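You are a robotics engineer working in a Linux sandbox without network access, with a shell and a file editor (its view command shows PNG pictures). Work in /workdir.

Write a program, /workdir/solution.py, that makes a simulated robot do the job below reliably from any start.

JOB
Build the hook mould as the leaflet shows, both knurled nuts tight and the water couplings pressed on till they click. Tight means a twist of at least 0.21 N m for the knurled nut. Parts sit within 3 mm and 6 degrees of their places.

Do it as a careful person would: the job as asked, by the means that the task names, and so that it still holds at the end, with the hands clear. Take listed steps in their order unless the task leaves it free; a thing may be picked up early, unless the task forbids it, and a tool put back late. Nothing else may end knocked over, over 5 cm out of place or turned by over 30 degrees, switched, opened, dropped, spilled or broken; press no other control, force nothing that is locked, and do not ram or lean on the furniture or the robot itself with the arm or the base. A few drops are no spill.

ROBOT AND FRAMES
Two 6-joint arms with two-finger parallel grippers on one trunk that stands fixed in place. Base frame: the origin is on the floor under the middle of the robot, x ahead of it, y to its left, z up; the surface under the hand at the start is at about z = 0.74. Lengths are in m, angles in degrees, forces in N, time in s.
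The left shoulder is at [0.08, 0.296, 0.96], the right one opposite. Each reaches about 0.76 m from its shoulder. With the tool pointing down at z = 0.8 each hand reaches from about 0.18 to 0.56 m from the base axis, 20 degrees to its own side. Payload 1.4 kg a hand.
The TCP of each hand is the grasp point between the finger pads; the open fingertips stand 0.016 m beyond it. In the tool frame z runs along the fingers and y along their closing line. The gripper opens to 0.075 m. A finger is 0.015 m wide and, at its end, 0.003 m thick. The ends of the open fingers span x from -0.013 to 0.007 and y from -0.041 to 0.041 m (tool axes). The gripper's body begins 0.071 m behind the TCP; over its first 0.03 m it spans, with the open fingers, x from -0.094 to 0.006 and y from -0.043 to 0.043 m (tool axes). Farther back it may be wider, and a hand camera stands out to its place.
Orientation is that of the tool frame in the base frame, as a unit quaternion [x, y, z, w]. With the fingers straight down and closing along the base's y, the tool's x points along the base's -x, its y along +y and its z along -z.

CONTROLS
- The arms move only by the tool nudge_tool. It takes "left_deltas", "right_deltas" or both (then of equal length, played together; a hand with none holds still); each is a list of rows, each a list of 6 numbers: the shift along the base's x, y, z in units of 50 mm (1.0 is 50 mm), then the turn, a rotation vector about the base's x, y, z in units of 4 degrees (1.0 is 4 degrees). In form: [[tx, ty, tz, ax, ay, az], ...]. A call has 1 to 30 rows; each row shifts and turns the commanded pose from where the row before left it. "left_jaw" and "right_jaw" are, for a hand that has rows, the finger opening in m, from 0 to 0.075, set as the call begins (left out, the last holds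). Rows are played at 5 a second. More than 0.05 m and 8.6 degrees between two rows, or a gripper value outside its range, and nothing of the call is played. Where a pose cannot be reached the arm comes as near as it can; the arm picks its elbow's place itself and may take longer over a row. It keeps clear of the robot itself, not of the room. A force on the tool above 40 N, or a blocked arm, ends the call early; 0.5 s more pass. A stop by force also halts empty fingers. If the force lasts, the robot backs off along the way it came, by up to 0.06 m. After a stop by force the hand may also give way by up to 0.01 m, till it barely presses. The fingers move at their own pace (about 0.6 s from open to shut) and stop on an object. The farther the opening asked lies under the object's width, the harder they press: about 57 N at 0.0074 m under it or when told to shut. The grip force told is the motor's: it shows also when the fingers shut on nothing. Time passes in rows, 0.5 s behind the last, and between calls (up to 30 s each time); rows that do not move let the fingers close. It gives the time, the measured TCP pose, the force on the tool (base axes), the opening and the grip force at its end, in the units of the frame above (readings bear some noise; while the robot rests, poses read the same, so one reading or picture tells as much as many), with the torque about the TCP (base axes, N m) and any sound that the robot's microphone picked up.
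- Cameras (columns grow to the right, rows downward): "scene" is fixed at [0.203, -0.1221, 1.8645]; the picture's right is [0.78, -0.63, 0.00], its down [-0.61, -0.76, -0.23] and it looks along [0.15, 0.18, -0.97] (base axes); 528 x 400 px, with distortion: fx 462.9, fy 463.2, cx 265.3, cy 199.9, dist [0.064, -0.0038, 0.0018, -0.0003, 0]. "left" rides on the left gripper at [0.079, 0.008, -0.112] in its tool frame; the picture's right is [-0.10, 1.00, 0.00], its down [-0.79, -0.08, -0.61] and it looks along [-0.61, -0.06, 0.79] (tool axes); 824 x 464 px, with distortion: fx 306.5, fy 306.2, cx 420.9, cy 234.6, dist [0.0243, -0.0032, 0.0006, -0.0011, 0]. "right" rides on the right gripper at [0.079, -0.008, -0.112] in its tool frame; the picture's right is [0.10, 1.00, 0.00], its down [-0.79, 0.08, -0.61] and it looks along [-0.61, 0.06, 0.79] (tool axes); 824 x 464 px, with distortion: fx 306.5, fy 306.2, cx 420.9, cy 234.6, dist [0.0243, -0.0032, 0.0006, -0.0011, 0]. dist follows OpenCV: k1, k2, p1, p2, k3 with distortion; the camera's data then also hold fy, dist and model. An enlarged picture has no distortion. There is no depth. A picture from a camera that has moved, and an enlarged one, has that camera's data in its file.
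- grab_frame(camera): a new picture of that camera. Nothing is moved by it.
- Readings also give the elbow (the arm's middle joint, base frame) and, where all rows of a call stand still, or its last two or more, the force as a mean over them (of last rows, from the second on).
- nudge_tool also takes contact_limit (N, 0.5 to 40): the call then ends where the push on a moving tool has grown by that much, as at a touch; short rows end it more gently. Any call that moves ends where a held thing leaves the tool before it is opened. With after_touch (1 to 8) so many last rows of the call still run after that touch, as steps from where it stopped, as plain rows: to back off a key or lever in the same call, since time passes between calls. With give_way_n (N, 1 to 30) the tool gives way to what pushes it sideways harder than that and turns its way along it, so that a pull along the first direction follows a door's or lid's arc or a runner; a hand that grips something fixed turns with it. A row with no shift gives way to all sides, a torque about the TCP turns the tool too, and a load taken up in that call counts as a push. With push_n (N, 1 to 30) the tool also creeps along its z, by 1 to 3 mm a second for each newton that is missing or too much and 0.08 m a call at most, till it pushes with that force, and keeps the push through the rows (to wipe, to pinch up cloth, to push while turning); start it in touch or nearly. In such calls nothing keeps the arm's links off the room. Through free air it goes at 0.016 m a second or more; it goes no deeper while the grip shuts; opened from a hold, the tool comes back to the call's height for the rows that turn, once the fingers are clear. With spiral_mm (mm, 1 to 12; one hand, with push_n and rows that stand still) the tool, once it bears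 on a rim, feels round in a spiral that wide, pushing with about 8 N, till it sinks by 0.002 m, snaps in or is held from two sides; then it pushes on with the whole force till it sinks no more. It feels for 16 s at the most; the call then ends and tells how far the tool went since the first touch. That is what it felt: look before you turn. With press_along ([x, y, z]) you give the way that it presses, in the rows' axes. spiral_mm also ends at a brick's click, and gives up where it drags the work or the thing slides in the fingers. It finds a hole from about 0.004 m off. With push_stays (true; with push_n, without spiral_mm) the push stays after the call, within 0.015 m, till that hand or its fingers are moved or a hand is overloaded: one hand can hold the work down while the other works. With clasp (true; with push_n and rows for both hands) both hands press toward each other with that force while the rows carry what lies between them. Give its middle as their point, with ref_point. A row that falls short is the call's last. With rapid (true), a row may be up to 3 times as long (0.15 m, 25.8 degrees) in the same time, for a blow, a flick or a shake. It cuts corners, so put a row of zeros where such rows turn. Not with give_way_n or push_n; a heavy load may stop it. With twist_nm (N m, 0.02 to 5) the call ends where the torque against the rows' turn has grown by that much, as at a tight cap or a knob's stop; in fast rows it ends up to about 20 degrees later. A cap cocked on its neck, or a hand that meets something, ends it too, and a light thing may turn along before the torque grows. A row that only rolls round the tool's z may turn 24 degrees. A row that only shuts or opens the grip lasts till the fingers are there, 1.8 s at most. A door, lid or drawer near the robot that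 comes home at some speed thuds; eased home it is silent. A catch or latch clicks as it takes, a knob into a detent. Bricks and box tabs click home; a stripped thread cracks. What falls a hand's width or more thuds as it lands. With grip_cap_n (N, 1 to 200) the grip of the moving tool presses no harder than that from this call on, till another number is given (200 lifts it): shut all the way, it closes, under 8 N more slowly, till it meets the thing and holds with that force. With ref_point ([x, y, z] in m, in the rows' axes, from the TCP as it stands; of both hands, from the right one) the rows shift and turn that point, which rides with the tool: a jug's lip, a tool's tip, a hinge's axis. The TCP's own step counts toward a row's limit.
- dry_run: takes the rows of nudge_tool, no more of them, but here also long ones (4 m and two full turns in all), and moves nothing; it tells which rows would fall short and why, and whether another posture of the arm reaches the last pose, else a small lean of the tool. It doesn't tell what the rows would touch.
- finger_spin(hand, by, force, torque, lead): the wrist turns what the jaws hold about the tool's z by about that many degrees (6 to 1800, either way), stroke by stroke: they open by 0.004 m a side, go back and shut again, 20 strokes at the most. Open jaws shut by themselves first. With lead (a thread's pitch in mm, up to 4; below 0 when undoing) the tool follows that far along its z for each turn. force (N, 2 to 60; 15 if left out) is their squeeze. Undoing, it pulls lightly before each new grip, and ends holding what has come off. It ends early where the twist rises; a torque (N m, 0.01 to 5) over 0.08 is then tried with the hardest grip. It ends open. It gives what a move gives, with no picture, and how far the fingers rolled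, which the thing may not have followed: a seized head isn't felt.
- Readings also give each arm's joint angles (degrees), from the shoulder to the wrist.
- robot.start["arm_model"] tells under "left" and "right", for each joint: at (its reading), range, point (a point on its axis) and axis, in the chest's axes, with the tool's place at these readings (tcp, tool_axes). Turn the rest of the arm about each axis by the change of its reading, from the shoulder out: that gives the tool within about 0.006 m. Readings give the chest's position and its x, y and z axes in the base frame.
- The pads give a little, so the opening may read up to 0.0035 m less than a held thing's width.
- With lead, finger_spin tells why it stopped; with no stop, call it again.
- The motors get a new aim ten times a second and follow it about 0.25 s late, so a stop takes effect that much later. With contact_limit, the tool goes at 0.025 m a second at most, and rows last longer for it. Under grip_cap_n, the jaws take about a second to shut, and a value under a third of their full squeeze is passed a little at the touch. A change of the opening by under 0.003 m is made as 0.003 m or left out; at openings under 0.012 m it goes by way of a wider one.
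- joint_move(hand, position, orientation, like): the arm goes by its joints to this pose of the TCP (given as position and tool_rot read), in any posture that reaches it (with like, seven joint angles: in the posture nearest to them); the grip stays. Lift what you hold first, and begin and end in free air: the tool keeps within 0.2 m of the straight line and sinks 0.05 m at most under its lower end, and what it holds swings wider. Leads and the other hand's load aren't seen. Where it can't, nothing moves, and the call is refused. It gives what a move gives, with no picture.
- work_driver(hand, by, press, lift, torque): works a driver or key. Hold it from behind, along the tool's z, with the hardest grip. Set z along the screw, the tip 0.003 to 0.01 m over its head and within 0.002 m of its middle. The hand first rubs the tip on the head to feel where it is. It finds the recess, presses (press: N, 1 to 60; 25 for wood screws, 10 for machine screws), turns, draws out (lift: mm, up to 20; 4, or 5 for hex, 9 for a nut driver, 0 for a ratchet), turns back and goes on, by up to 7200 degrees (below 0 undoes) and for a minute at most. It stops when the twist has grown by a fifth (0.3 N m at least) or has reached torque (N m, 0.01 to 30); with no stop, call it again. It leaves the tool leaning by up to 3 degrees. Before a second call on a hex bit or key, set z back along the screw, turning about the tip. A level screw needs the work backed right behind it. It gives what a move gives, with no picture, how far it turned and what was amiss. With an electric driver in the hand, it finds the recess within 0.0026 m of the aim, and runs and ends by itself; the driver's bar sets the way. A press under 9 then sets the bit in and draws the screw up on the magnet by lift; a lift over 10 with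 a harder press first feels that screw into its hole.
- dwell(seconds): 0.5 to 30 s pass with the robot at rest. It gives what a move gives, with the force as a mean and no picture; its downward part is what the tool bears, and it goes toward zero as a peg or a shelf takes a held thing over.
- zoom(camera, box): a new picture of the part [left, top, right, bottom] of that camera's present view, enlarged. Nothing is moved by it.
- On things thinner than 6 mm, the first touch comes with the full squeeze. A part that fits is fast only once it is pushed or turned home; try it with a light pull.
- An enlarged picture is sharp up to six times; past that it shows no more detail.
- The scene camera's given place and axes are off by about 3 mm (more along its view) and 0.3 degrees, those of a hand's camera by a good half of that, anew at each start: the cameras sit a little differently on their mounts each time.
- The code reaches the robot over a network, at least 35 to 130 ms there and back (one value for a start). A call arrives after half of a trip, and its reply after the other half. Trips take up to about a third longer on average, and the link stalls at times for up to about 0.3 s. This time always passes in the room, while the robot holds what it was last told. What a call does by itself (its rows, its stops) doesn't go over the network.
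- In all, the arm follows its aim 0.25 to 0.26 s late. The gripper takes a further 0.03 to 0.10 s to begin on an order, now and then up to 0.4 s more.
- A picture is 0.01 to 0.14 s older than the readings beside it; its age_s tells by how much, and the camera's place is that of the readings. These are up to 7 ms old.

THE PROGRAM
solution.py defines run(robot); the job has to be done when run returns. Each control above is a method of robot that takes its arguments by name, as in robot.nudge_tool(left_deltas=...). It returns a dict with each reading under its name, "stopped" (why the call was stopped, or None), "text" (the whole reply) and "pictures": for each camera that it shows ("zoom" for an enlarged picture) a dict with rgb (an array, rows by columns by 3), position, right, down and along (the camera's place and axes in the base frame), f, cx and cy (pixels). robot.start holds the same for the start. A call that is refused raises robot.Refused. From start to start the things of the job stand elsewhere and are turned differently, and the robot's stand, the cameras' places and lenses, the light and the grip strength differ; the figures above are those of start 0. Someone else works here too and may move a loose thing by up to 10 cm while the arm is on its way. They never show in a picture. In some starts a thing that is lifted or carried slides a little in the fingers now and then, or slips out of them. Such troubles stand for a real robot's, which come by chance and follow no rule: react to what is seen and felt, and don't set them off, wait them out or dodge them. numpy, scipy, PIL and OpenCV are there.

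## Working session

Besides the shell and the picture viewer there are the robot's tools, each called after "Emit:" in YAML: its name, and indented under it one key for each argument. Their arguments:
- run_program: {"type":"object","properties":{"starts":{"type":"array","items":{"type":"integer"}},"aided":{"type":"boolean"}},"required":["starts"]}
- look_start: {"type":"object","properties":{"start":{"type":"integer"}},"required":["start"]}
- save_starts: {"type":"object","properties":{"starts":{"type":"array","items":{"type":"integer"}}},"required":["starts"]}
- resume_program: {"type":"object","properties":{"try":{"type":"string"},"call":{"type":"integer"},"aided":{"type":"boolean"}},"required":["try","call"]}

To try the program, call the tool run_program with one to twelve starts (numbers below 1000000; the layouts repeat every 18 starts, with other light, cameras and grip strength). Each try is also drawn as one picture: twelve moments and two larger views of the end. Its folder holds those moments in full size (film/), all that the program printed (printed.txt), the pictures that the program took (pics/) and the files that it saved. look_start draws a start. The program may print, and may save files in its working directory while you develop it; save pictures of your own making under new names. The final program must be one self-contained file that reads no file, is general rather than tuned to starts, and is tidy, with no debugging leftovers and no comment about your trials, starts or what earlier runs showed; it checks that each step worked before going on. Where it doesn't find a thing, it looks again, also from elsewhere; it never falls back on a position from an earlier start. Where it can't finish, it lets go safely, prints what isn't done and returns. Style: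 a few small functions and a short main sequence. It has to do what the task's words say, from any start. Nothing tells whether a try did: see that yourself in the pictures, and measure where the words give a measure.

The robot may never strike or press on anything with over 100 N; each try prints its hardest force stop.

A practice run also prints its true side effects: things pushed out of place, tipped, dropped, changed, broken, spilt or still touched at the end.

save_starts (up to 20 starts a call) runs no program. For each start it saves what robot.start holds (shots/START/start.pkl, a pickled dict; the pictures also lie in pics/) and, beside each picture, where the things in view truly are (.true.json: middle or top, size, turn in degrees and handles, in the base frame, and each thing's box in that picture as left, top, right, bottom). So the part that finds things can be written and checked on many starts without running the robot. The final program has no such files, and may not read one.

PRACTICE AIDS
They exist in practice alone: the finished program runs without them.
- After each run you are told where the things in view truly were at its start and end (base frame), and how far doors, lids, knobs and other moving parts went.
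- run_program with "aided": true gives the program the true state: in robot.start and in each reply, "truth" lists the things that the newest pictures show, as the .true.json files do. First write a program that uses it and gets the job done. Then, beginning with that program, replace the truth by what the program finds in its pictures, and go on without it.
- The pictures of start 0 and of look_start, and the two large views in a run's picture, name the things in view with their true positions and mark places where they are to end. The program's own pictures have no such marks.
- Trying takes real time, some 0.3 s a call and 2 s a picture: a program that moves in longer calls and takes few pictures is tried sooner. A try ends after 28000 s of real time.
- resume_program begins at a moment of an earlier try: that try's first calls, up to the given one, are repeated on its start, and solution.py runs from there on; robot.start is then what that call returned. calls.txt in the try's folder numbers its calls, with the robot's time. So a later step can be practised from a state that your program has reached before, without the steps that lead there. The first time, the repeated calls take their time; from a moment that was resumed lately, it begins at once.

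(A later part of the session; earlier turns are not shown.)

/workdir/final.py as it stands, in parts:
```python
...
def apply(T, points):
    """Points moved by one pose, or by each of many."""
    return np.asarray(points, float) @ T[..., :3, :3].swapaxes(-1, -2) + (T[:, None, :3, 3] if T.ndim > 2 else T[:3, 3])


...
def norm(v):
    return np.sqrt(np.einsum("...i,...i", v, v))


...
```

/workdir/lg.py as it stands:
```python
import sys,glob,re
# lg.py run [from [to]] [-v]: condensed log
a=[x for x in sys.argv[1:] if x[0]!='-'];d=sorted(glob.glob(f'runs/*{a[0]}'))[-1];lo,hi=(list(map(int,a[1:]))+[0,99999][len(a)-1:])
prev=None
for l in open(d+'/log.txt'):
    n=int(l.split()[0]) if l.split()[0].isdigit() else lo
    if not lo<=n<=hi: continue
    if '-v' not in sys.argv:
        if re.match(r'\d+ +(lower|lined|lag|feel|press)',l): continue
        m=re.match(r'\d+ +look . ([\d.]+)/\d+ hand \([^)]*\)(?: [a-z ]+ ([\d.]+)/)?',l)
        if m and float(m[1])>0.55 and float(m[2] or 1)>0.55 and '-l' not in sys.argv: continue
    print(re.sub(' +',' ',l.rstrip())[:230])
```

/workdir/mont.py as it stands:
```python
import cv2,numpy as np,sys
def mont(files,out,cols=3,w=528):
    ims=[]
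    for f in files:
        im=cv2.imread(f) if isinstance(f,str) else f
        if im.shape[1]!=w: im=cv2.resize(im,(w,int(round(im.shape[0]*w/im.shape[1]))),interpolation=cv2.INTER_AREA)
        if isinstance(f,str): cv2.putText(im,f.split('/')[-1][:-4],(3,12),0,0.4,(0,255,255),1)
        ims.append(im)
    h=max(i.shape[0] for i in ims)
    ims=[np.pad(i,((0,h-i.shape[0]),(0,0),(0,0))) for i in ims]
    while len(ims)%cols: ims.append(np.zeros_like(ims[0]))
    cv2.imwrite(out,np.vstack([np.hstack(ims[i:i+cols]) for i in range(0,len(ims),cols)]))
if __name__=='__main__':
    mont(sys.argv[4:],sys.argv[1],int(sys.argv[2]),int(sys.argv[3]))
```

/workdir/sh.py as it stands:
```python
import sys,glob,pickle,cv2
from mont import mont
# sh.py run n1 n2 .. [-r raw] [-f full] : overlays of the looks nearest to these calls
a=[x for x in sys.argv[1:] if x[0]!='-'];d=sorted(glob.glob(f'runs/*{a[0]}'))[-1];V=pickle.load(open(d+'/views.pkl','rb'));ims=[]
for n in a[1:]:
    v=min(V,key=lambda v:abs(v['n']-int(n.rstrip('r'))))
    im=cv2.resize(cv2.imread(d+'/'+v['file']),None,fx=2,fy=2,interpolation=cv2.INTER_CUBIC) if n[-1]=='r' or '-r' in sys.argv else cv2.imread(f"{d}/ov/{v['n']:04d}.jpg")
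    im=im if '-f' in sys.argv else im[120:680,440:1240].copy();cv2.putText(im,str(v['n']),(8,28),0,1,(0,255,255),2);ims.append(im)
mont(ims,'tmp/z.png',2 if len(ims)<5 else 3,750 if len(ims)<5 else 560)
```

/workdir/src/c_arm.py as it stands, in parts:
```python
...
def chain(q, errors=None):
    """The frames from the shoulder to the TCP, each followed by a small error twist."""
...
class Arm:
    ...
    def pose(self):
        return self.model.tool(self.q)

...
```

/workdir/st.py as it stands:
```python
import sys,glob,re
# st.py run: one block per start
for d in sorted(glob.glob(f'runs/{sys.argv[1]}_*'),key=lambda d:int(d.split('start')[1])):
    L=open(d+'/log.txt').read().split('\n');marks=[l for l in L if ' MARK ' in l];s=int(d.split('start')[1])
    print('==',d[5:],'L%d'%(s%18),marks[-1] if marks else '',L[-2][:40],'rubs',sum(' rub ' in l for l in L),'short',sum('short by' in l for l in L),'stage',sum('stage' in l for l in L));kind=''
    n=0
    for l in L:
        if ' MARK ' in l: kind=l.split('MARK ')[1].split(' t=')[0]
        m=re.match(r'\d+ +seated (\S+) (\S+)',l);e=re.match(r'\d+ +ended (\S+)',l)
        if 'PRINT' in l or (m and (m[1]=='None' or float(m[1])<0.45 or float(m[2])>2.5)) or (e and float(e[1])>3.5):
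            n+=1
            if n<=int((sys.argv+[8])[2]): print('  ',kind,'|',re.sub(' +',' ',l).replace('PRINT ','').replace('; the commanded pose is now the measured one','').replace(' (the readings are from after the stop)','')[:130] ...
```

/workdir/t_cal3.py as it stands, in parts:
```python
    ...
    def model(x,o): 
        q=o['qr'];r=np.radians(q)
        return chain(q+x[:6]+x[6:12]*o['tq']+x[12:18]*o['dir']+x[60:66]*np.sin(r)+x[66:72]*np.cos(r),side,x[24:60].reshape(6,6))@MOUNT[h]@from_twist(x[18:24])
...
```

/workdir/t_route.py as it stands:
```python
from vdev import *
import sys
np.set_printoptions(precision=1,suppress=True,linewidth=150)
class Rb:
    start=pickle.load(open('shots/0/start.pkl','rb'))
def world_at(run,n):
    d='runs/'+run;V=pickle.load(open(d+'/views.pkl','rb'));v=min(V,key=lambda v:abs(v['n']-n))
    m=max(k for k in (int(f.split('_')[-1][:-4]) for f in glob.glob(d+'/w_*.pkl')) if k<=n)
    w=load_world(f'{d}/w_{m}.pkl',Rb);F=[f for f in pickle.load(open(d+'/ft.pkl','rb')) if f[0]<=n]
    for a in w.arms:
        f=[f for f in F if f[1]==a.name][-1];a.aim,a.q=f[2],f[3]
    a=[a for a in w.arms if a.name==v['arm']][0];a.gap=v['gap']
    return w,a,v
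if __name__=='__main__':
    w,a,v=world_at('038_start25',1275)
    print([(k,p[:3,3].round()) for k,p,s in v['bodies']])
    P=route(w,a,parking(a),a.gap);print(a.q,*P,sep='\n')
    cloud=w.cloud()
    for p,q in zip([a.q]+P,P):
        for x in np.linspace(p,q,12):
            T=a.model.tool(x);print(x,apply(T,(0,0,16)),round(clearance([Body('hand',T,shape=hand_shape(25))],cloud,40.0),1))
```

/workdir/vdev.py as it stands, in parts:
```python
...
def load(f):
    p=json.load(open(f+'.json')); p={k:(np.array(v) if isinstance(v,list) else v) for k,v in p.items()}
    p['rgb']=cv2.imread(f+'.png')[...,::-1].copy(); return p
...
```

```bash
cd /workdir; python st.py 038 30 | sed -n 1,200p | grep -A32 "start21"; python lg.py 038_start21 100 330 | cut -c1-200 | head -70
```

```text
== 038_start21 L3 1315 MARK coupling t=2108 cpu=147 1352 END cpu 150.93 rubs 42 short 0 stage 6
   spring | 202 the spring is no longer there
   spring | 213 the spring is no longer there
   spring | 268 ended 14.52
   spring | 324 ended 12.89
   spring | 354 ended 16.94
   insert | 474 seated 0.49 8.26 (0.2 0.0 4.2 0.2 -12.9 0.3)
   insert | 524 the insert is no longer there
   insert | 586 the insert is no longer there
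   insert | 599 the insert is no longer there
   insert | 611 the insert is no longer there
   insert | 622 the insert is no longer there
   insert | 633 the insert is no longer there
   nut | 813 ended 10.07
   nut | 856 ended 7.62
   coupling | 1352 The mould is built.
== 038_start23 L5 1161 MARK coupling t=1794 cpu=125 1163 END cpu 126.73 rubs 33 short 0 stage 5
   runner bar | 528 ended 4.57
   nut | 660 ended 7.43
   nut | 689 ended 9.44
   bush | 953 the bush is not where it was
   ring | 1043 ended 3.51
   coupling | 1071 the coupling is not where it was
   coupling | 1161 there is no way to take the coupling
   coupling | 1161 there is no way to take the coupling
   coupling | 1161 there is no way to take the coupling
   coupling | 1161 there is no way to take the coupling
   coupling | 1161 there is no way to take the coupling
   coupling | 1161 there is no way to take the coupling
   coupling | 1161 there is no way to take the coupling
   coupling | 1161 there is no way to take the coupling
   coupling | 1161 there is no way to take the coupling
   coupling | 1161 there is no way to take the coupling
116 ended 1.04
120 seated 0.84 0.98 (-0.4 0.1 0.2 -0.9 -1.1 0.3)
120 MARK ejector plate t=167 cpu=17
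120 PLAN right ejector plate (499.3 -81.0) cost 0.92 w 50 tilt 10 to (361.0 -67.0) tilt 10
122 astray 0.47 0.66 (3.8 1.1 2.1 -0.7 0.5 0.2)
155 ended 0.25
160 seated 0.77 0.01 (-0.1 -0.2 -0.3 -0.4 -0.1 -0.1)
160 MARK spring t=221 cpu=19
160 PLAN right spring (238.6 -32.2) cost 0.74 w 15.60 tilt 0 to (359.1 -115.9) tilt 0
162 astray 0.46 0.72 (0.8 -2.0 3.2 1.1 -0.0 0.4)
192 ended 0.68
196 seated 0.81 -0.10 (-0.0 -0.6 -0.3 1.2 -0.3 0.0)
196 MARK spring t=266 cpu=23
196 PLAN left spring (213.6 -149.7) cost 2.61 w 15.60 tilt 10 to (362.8 -18.0) tilt 10
202 look l 0.60/886 hand (0.3 0.1 -0.1 -0.1 0.0 0.1) spring 0.13/46 true(1.3 2.4 0.6 0.0 0.0) insert:0.31 spring:0.13
202 PRINT the spring is no longer there
205 MARK spring t=285 cpu=25
207 PLAN right spring (212.8 -148.4) cost 3.43 w 15.60 tilt 10 to (362.8 -18.0) tilt 10
213 look r 0.60/860 hand (-0.3 -0.1 -0.5 -0.1 -0.0 0.2) spring 0.07/46 true(1.1 1.5 0.6 0.0 -0.0) insert:0.32 spring:0.07
213 PRINT the spring is no longer there
216 MARK spring t=307 cpu=27
218 PLAN left spring (212.6 -148.8) cost 4.44 w 15.60 tilt 20 to (362.8 -18.0) tilt 20
262 rub 0.80 1.25 15.02
263 rub 1.10 2.05 14.65
264 rub 1.40 2.23 14.74
265 rub 1.80 2.78 14.63
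266 rub 2.30 3.27 13.88
267 rub 3 4.60 13.28
268 ended 14.52
300 rub 0.80 1.63 19.04
301 rub 1.10 2.88 17.14
306 rub 0.80 1.77 16.02
307 rub 1.10 1.85 15.61
308 rub 1.40 2.30 15.47
309 rub 1.80 2.14 15.34
310 rub 2.30 3.03 14.68
311 rub 3 3.58 14.51
312 rub 4 4.92 12.84
317 rub 0.80 1.34 13.66
318 rub 1.10 1.23 13.36
319 rub 1.40 0.91 13.55
320 rub 1.80 3.23 13.07
321 rub 2.30 3.16 12.66
322 rub 3 3.40 12.52
323 rub 4 4.76 11.53
324 ended 12.89
```

```bash
cd /workdir; cat > tmp/sw.py <<'E'
import sys;sys.path.insert(0,'/workdir')
from vdev import *
rows=[]
for d in glob.glob('runs/038_*'):
    V=pickle.load(open(d+'/views.pkl','rb'));F={f[0]:f for f in pickle.load(open(d+'/ft.pkl','rb'))};K=sorted(F)
    t={int(l.split()[0]):float(l.split()[1]) for l in open(d+'/calls.txt')}
    for v in V[12:]:
        j=json.load(open(d+'/'+v['file'][:-4]+'.json'));side=1 if v['arm']=='left' else -1
        T=pose((60,300*side,960))@chain(v['q'])[-1];c=apply(T,(79,8*side,-112))
        n=v['n'];rows.append((d[-2:],n,v['arm'],np.array(j['position'])*1e3-c,t[n-1]-t[n-2],j.get('age_s')))
for d in set(r[0] for r in rows):
  for a in ('left','right'):
    R=[r for r in rows if r[0]==d and r[2]==a];m=np.median([r[3] for r in R],0);e=np.array([norm(r[3]-m) for r in R]);dt=np.array([r[4] for r in R])
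    print(d,a,len(R),m,'long',np.percentile(e[dt>1.7],[50,75,90,100]),'short',np.percentile(e[dt<=1.7],[50,75,90,100]))
E
python tmp/sw.py
```

```text
23 left 106 [ 0.29  0.97 -0.12] long [0.44 0.73 0.87 1.25] short [0.41 0.55 0.7  0.93]
23 right 83 [0.06 1.14 0.  ] long [0.47 0.59 0.72 1.2 ] short [0.44 0.64 0.81 1.06]
25 left 132 [0.08 0.78 0.01] long [0.42 0.6  0.71 1.64] short [0.39 0.5  0.68 0.97]
25 right 113 [0.04 0.89 0.13] long [0.42 0.63 0.85 1.71] short [0.36 0.55 0.65 1.1 ]
28 left 129 [-0.4  -1.21 -0.1 ] long [0.36 0.46 0.58 0.85] short [0.36 0.6  0.63 0.65]
28 right 160 [-0.35 -0.78  0.07] long [0.37 0.48 0.6  0.86] short [0.31 0.36 0.46 0.55]
19 left 51 [-1.11 -0.39 -0.06] long [0.43 0.71 1.31 6.07] short [0.39 0.62 0.88 2.74]
19 right 8 [-0.86 -0.33  0.11] long [0.33 0.49 0.55 0.59] short [0.21 0.32 0.46 0.55]
20 left 154 [-1.06  0.17 -0.11] long [0.36 0.56 0.9  1.73] short [0.52 0.63 0.78 1.86]
20 right 264 [-1.18  0.34  0.01] long [0.46 0.6  0.8  2.25] short [0.42 0.59 0.75 1.96]
21 left 98 [ 1.3  -0.44 -0.22] long [0.54 0.72 0.94 1.19] short [0.47 0.63 0.85 1.32]
21 right 129 [ 1.26 -0.16 -0.08] long [0.41 0.53 0.82 1.39] short [0.42 0.53 0.82 1.73]
```

```bash
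cd /workdir; python lg.py 038_start21 196 262 -v | grep -v "lag\|lower" | cut -c1-200;  python lg.py 038_start21 440 640 -l | grep -v "lag\|lower\|rub" | cut -c1-170; python sh.py 038_start21 198 202 213 255 474 524 586 599 611
```

```text
196 look r 0.72/1060 hand (-1.8 -0.0 -0.8 0.2 -0.3 -0.1) spring 0.81/42 true(0.2 0.7 0.9 0.0 -1.3) nut:0.26
196 seated 0.81 -0.10 (-0.0 -0.6 -0.3 1.2 -0.3 0.0)
196 MARK spring t=266 cpu=23
196 PLAN left spring (213.6 -149.7) cost 2.61 w 15.60 tilt 10 to (362.8 -18.0) tilt 10
199 look l 0.72/953 hand (-3.1 -0.4 -0.9 -0.2 0.1 -0.1) spring 0.71/37 true(1.3 2.4 0.6 0.0 0.0)
202 look l 0.60/886 hand (0.3 0.1 -0.1 -0.1 0.0 0.1) spring 0.13/46 true(1.3 2.4 0.6 0.0 0.0) insert:0.31 spring:0.13
202 PRINT the spring is no longer there
205 MARK spring t=285 cpu=25
207 look l 0.75/706 hand (-0.2 0.2 -0.7 -0.1 0.4 -0.1)
207 PLAN right spring (212.8 -148.4) cost 3.43 w 15.60 tilt 10 to (362.8 -18.0) tilt 10
210 look r 0.73/905 hand (-0.1 0.5 -0.5 -0.2 -0.0 0.1) spring 0.75/39 true(1.1 1.5 0.6 0.0 0.0)
213 look r 0.60/860 hand (-0.3 -0.1 -0.5 -0.1 -0.0 0.2) spring 0.07/46 true(1.1 1.5 0.6 0.0 -0.0) insert:0.32 spring:0.07
213 PRINT the spring is no longer there
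216 MARK spring t=307 cpu=27
218 look r 0.75/1319 hand (1.4 1.9 0.9 -0.1 0.0 0.0)
218 PLAN left spring (212.6 -148.8) cost 4.44 w 15.60 tilt 20 to (362.8 -18.0) tilt 20
221 look l 0.73/989 hand (0.7 -1.1 0.1 0.1 0.1 0.4) spring 0.80/36 true(1.4 2.2 0.6 0.0 0.0) spacer:0.02
227 look l 0.73/669 hand (0.5 -0.2 0.4 -0.1 0.0 0.0) spring 0.78/44 true(1.3 1.9 0.6 0.0 0.0)
234 look l 0.75/523 hand (-0.5 -0.0 -0.4 0.1 -0.0 -0.0) spring 0.78/50 true(1.2 2.5 0.6 0.0 0.0)
238 feel 0.78 [np.float64(0.78)] (0.2 -0.0 -0.2 0.0 0.4 0.0)
238 look l 0.75/1411 hand (0.1 -0.6 0.4 0.1 -0.1 0.1) spring 0.78/50 true(0.8 0.2 1.9 0.0 0.1)
241 feel 0.78 [np.float64(0.81)] (0.1 -0.0 -0.2 0.0 0.3 0.0)
241 look l 0.75/1369 hand (-1.7 0.2 -0.4 0.1 -0.1 -0.2) spring 0.81/50 true(0.9 0.7 1.0 0.0 -0.4)
241 lined 28.50 (1.4 28.6)
244 feel 0.81 [np.float64(0.81)] (0.0 0.0 -0.2 0.0 0.1 0.0)
244 look l 0.76/1329 hand (-0.1 0.7 -0.0 -0.1 -0.0 -0.1) spring 0.82/50 true(1.1 1.2 1.0 0.0 0.6)
244 lined 20.50 (1.2 19.6)
251 feel 0.81 [np.float64(0.81)] (0.1 0.0 -0.2 0.0 0.1 0.0)
251 look l 0.75/1335 hand (0.5 0.5 0.4 -0.1 0.1 0.0) spring 0.81/50 true(0.3 0.2 1.4 0.0 0.7)
251 lined 20.50 (1.3 21.2)
262 rub 0.80 1.25 15.02
441 look r 0.78/332 hand (-0.0 1.4 -1.2 -0.3 0.0 -0.0) insert 0.80/154 true(-3.6 1.8 0.2 -1.3 0.0)
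443 look r 0.78/357 hand (0.1 0.4 -0.7 -0.2 0.0 -0.0) insert 0.81/170 true(-3.6 2.0 0.2 -1.4 0.0)
449 look r 0.75/367 hand (0.1 -0.5 -0.4 0.0 0.1 0.0) insert 0.78/177 true(-3.1 1.8 0.2 -1.7 0.0)
453 look r 0.72/882 hand (2.4 -0.4 2.6 -0.0 0.5 0.2) insert 0.74/176 true(0.2 0.6 0.6 -1.5 0.5) bush:0.29
456 look r 0.74/926 hand (-0.3 0.7 -0.0 -0.1 0.1 -0.1) insert 0.75/178 true(0.7 0.8 -0.0 -0.9 -1.0)
458 look r 0.72/918 hand (0.3 -1.2 0.1 0.1 0.0 0.1) insert 0.74/177 true(0.6 -0.1 -0.1 -0.8 0.8)
461 look r 0.73/926 hand (0.4 -0.3 0.2 -0.0 0.0 0.0) insert 0.73/177 true(0.8 0.2 0.1 -0.7 0.8)
470 ended -0.30
474 look r 0.61/925 hand (1.6 -0.8 3.3 0.0 0.4 -0.0) insert 0.49/151 true(0.5 3.2 -3.7 -1.3 -12.8) bush:0.33
474 seated 0.49 8.26 (0.2 0.0 4.2 0.2 -12.9 0.3)
476 look r 0.75/1417 hand (-0.5 -0.8 -0.5 0.1 0.1 0.1) insert 0.78/105 true(1.2 0.7 -0.2 -0.6 -1.6)
476 seated 0.78 0.93 (-0.2 0.2 0.4 -0.2 1.6 -0.5)
476 MARK insert t=699 cpu=44
476 PLAN left insert (342.3 150.9) cost 0.41 w 48 tilt 0 to (363.0 2.2) tilt 0
479 look l 0.72/963 hand (1.1 0.3 -0.3 -0.1 0.3 -0.1) insert 0.82/147 true(2.6 0.4 0.2 -1.3 0.0)
481 look l 0.70/994 hand (0.0 -0.2 0.1 -0.0 0.1 0.1) insert 0.77/172 true(2.5 -0.5 0.2 -1.3 0.0)
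489 look l 0.71/952 hand (0.2 0.9 0.2 0.1 -0.0 -0.2) insert 0.73/182 true(1.9 0.3 0.2 -1.1 0.0)
492 look l 0.65/1051 hand (-0.6 -0.6 0.6 0.1 0.0 0.3) insert 0.66/182 true(0.1 0.7 0.7 -0.7 -1.6) spacer:0.37
494 look l 0.66/1047 hand (-0.4 -0.4 0.2 0.2 -0.0 0.0) insert 0.67/183 true(1.1 -0.1 0.1 -0.8 0.4) spacer:0.33
497 look l 0.65/1085 hand (0.1 0.1 0.8 0.1 -0.0 -0.1) insert 0.67/183 true(0.3 -0.3 1.0 -0.9 1.9) spacer:0.27
501 look l 0.65/1094 hand (-0.2 0.5 -0.2 -0.1 -0.1 -0.2) insert 0.67/183 true(0.1 0.0 1.3 -0.2 0.8) spacer:0.35
515 ended -0.77
519 look l 0.68/1068 hand (-1.7 -1.6 0.3 0.2 0.0 0.3) insert 0.78/142 true(0.5 -1.1 -1.8 -0.4 -1.1) spacer:0.11
519 seated 0.78 2.16 (0.4 -0.2 1.7 0.5 0.9 0.5)
519 MARK insert t=758 cpu=50
519 PLAN right insert (215.7 -212.7) cost 2.73 w 48 tilt 10 to (357.8 -135.3) tilt 10
522 look r 0.72/823 hand (-0.6 0.3 0.1 0.0 -0.0 0.2) insert 0.63/145 true(-1.5 1.9 0.2 0.1 0.0) spacer:0.37
524 look r 0.61/718 hand (0.2 -0.3 -0.1 0.0 -0.0 0.1) insert 0.16/170 true(-1.5 1.9 0.2 0.1 0.0) insert:0.16
524 PRINT the insert is no longer there
527 MARK insert t=775 cpu=53
527 PLAN right insert (228.0 67.4) cost 7.40 w 36 tilt 0 to (313.4 -269.5) stage 0>0 tilt 0
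529 look r 0.75/797 hand (1.3 0.6 1.7 0.1 0.3 -0.1) insert 0.82/143 true(1.5 0.6 0.2 -0.9 0.0)
531 look r 0.73/589 hand (-0.0 0.8 -0.1 0.0 -0.0 -0.2) insert 0.84/169 true(1.5 0.7 0.2 -0.8 0.0)
534 look r 0.71/568 hand (0.5 0.1 -0.1 -0.0 0.1 -0.1) insert 0.81/181 true(1.2 0.9 0.2 -1.1 0.0)
538 look r 0.71/570 hand (-1.4 -2.0 -1.0 0.4 -0.3 -0.2) insert 0.81/181 true(-1.8 -0.1 1.0 -0.6 -0.4)
547 look r 0.71/549 hand (-1.3 -2.3 -1.2 0.4 -0.3 -0.1) insert 0.82/152 true(-2.5 0.3 0.2 -0.6 0.0)
547 MARK insert t=801 cpu=56
547 PLAN right insert (312.4 -270.0) cost 0.35 w 48 tilt 0 to (358.4 -136.0) tilt 0
549 look r 0.75/1311 hand (0.6 0.2 0.1 0.1 0.1 0.1) insert 0.82/147 true(-2.1 1.2 0.2 -0.0 0.0)
552 look r 0.73/1053 hand (-0.1 -0.0 -0.3 0.0 -0.0 0.1) insert 0.81/171 true(-2.4 1.1 0.2 -0.1 0.0)
556 look r 0.72/980 hand (0.4 0.2 -0.1 0.0 0.0 -0.0) insert 0.77/183 true(-1.5 1.5 0.2 0.2 0.0)
560 look r 0.74/1034 hand (1.2 -1.2 0.4 0.0 -0.1 0.3) insert 0.77/183 true(-1.4 0.2 -0.1 -0.5 -0.5) runner bar:0.22
562 look r 0.72/1037 hand (0.1 0.1 -0.4 -0.1 -0.0 -0.1) insert 0.77/183 true(-0.7 0.6 -0.4 -0.2 0.3)
565 look r 0.71/1034 hand (-0.5 -0.6 -0.0 0.0 -0.1 -0.1) insert 0.76/183 true(-1.1 0.5 -0.1 -0.1 0.9) insert:0.35
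575 ended 0.50
579 look r 0.73/1054 hand (0.7 -1.5 0.8 0.1 -0.0 0.2) insert 0.78/139 true(-1.6 1.0 -0.8 -1.6 -1.0) runner bar:0.26
579 seated 0.78 1.62 (0.4 0.4 1.1 -0.6 -0.9 0.8)
579 MARK insert t=845 cpu=60
581 look r 0.76/770 hand (0.9 0.1 0.4 -0.1 0.1 -0.2) insert 0.78/182 true(-1.3 0.4 -0.3 -1.3 -0.6)
581 PLAN right insert (215.0 -212.1) cost 4.60 w 48 tilt 10 to (359.2 -95.6) tilt 10
583 look r 0.73/811 hand (-0.8 -0.6 0.0 0.1 -0.0 0.5) insert 0.61/144 true(-1.5 1.7 0.2 -0.0 0.0) spacer:0.44
586 look r 0.61/737 hand (0.4 -0.4 -0.1 0.0 0.0 0.0) insert 0.12/171 true(-1.5 1.7 0.2 -0.0 0.0) insert:0.12
586 PRINT the insert is no longer there
589 MARK insert t=863 cpu=63
592 astray 0.53 0.64 (1.4 1.9 -0.4 0.4 -0.1 -0.1)
592 look l 0.74/592 hand (1.7 0.9 -0.2 -0.1 -0.0 -0.3)
592 PLAN right insert (214.4 -212.2) cost 5.79 w 48 tilt 10 to (359.2 -95.0) tilt 10
595 look r 0.72/845 hand (-0.0 0.4 -0.0 -0.0 0.0 -0.2) insert 0.61/140 true(-1.1 1.6 0.2 0.1 0.0) spacer:0.43
599 look r 0.62/721 hand (0.6 -0.1 -0.1 0.1 0.0 -0.1) insert 0.16/171 true(-1.1 1.6 0.2 0.1 0.0) insert:0.16
599 PRINT the insert is no longer there
602 MARK insert t=894 cpu=68
605 look l 0.76/690 hand (-0.1 0.2 -0.2 -0.0 0.1 -0.0)
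605 PLAN right insert (214.6 -212.5) cost 8.08 w 48 tilt 10 to (359.1 -95.0) tilt 10
608 look r 0.72/817 hand (-0.7 -0.1 -0.2 0.0 -0.1 0.2) insert 0.56/142 true(-1.2 1.7 0.2 -0.3 0.0)
611 look r 0.62/744 hand (0.7 0.3 -0.0 0.0 0.0 -0.2) insert 0.16/172 true(-1.2 1.7 0.2 -0.3 0.0) insert:0.16
611 PRINT the insert is no longer there
614 MARK insert t=923 cpu=72
616 look r 0.76/1283 hand (0.2 1.1 0.9 -0.2 -0.0 -0.2) ejector plate:0.44
616 PLAN right insert (214.7 -212.2) cost 9.52 w 48 tilt 10 to (359.4 -95.8) tilt 10
618 look r 0.71/841 hand (-1.4 0.2 -0.4 -0.1 -0.2 0.2) insert 0.57/142 true(-1.4 1.7 0.2 -0.0 0.0)
622 look r 0.62/724 hand (0.1 -0.1 -0.1 0.0 -0.0 0.0) insert 0.19/172 true(-1.4 1.7 0.2 -0.0 0.0) insert:0.19
622 PRINT the insert is no longer there
625 MARK insert t=947 cpu=75
628 look l 0.76/601 hand (-0.4 -0.3 -0.2 0.1 -0.1 0.0)
628 PLAN right insert (214.3 -212.4) cost 11.90 w 48 tilt 10 to (359.2 -95.1) tilt 10
631 look r 0.73/818 hand (0.2 0.2 -0.0 -0.0 0.1 0.0) insert 0.62/145 true(-1.2 1.9 0.2 0.2 0.0)
633 look r 0.62/733 hand (0.3 -0.3 0.0 0.0 0.0 0.0) insert 0.16/171 true(-1.2 1.9 0.2 0.2 0.0) insert:0.16
633 PRINT the insert is no longer there
636 MARK insert t=976 cpu=79
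639 look l 0.78/461 hand (1.2 0.5 -0.3 -0.1 0.1 -0.1)
639 PLAN right insert (215.4 -211.6) cost 13.04 w 62 tilt 30 to (369.1 -273.3) stage 0>0 tilt 30
```

View /workdir/tmp/z.png

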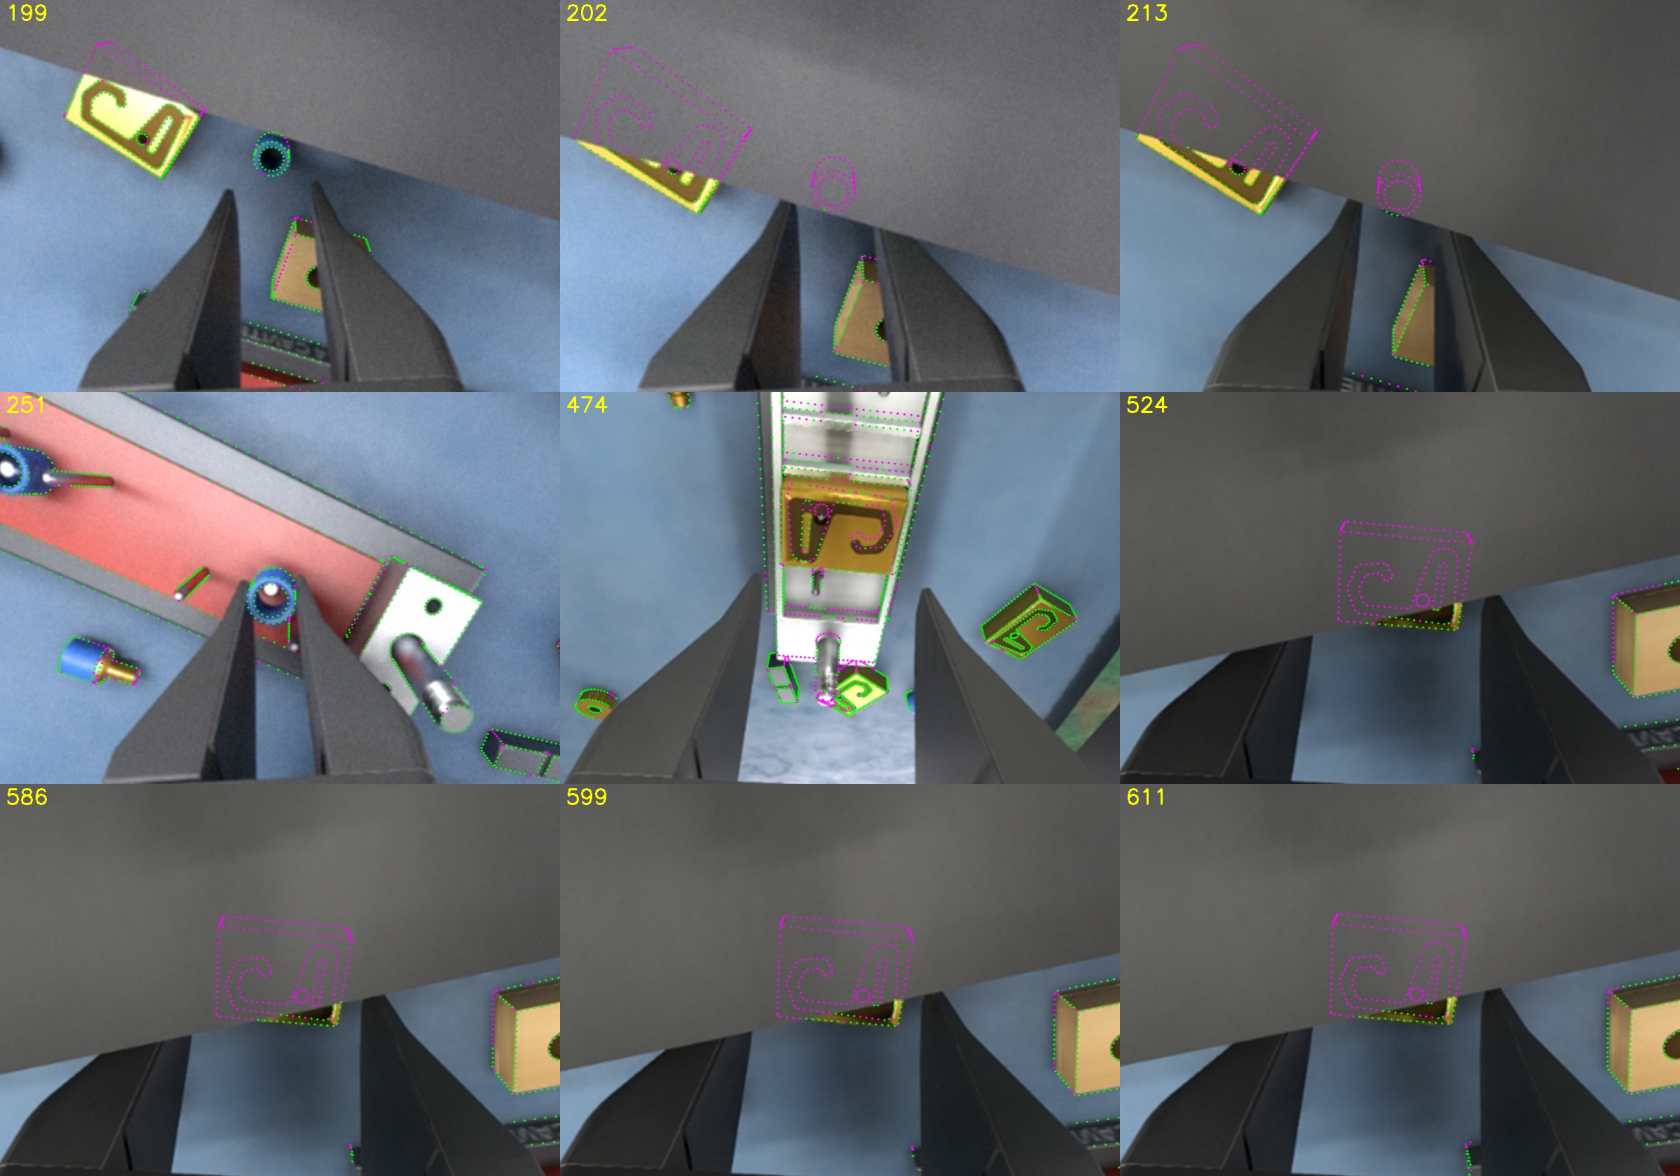

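```bash
cd /workdir; cat ed.py; cat > tmp/stand.py <<'E'
import sys;sys.path.insert(0,'/workdir')
from t_route import *
from scipy.optimize import least_squares
rays=[]
for n,off,pts in ((199,(0,0),[(0,48),(559,219)]),(202,(560,0),[(560,135),(1119,292)]),(213,(1120,0),[(1120,125),(1679,285)]),(524,(1120,392),[(1120,675),(1679,563)]),(586,(0,784),[(0,1071),(559,958)])):
    w,a,v=world_at('038_start21',n);C=v['hand']@v['mount']
    S=a.model.shoulder@inv(a.model.shoulder@pose(a.model.errors[:3]))
    for x,y in pts:
        u=np.array([(x-off[0])*800/560+440,(y-off[1])*800/560+120])/2
        d=np.r_[(u-(420.9,234.6))/306.4,1];rays.append((apply(S,C[:3,3]),C[:3,:3]@d))
def res(p): return [np.cross(d[[0,2]]/norm(d[[0,2]]),p-o[[0,2]]) for o,d in rays]
r=least_squares(res,[150,880]);print(r.x,r.fun,[o for o,d in rays[::2]])
E
python tmp/stand.py 2>&1 | grep -v Deprec; cat t_plan.py
```

```text
def sub(f,a,b):
    f='/workdir/src/'+[x for x in __import__('os').listdir('/workdir/src') if x[0]==f][0] if len(f)==1 else f
    s=open(f).read();assert s.count(a)==1,(f,s.count(a),a);open(f,'w').write(s.replace(a,b))
def cut(f,a,b,new):
    f='/workdir/src/'+[x for x in __import__('os').listdir('/workdir/src') if x[0]==f][0] if len(f)==1 else f
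    s=open(f).read();i=s.index(a);j=s.index(b,i+1) if b else len(s);open(f,'w').write(s[:i]+new+s[j:])
  def res(p): return [np.cross(d[[0,2]]/norm(d[[0,2]]),p-o[[0,2]]) for o,d in rays]
[148.5 926.1] [-0.   0.7 11.9 11.2 -6.4 -8.2 -3.3 -3.5 -0.9 -1.3] [array([ 143.4, -152.4,  946.6]), array([ 144.7, -154. ,  905. ]), array([ 165. , -156. ,  903.1]), array([ 161.9, -189.1,  905.3]), array([ 160.8, -189.4,  902.9])]
from vdev import *
for i in map(int,sys.argv[1:]):
    w=load_world(f"tmp/world{i}.pkl");t=time.time();out=[]
    for step in STEPS:
        for _ in range(12):
            seats=open_seats(w,*step)
            if not seats or not any(b.kind==step[0] for b in w.loose): break
            m,seat=choose(w,seats);b=m.body
            out.append(f"{b.kind[:3]}{m.arm.name[0].upper()}{m.cost:.0f}/{round(180-lean(b.pose@m.grasp))}"+('' if m.stance is None else 'D>' if m.drags else '>')+('h' if 'plate' in b.kind and m.width not in(50,56) else ''))
            if not np.isfinite(m.cost): m.stance=None;out[-1]+=str(b.pose[:2,3].round())
            b.pose=m.goal
            if m.stance is None: w.loose.remove(b);w.built[b]=seat
            else: b.stance=m.stance
    print(i,f'{time.time()-t:.0f}s',*out)
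```

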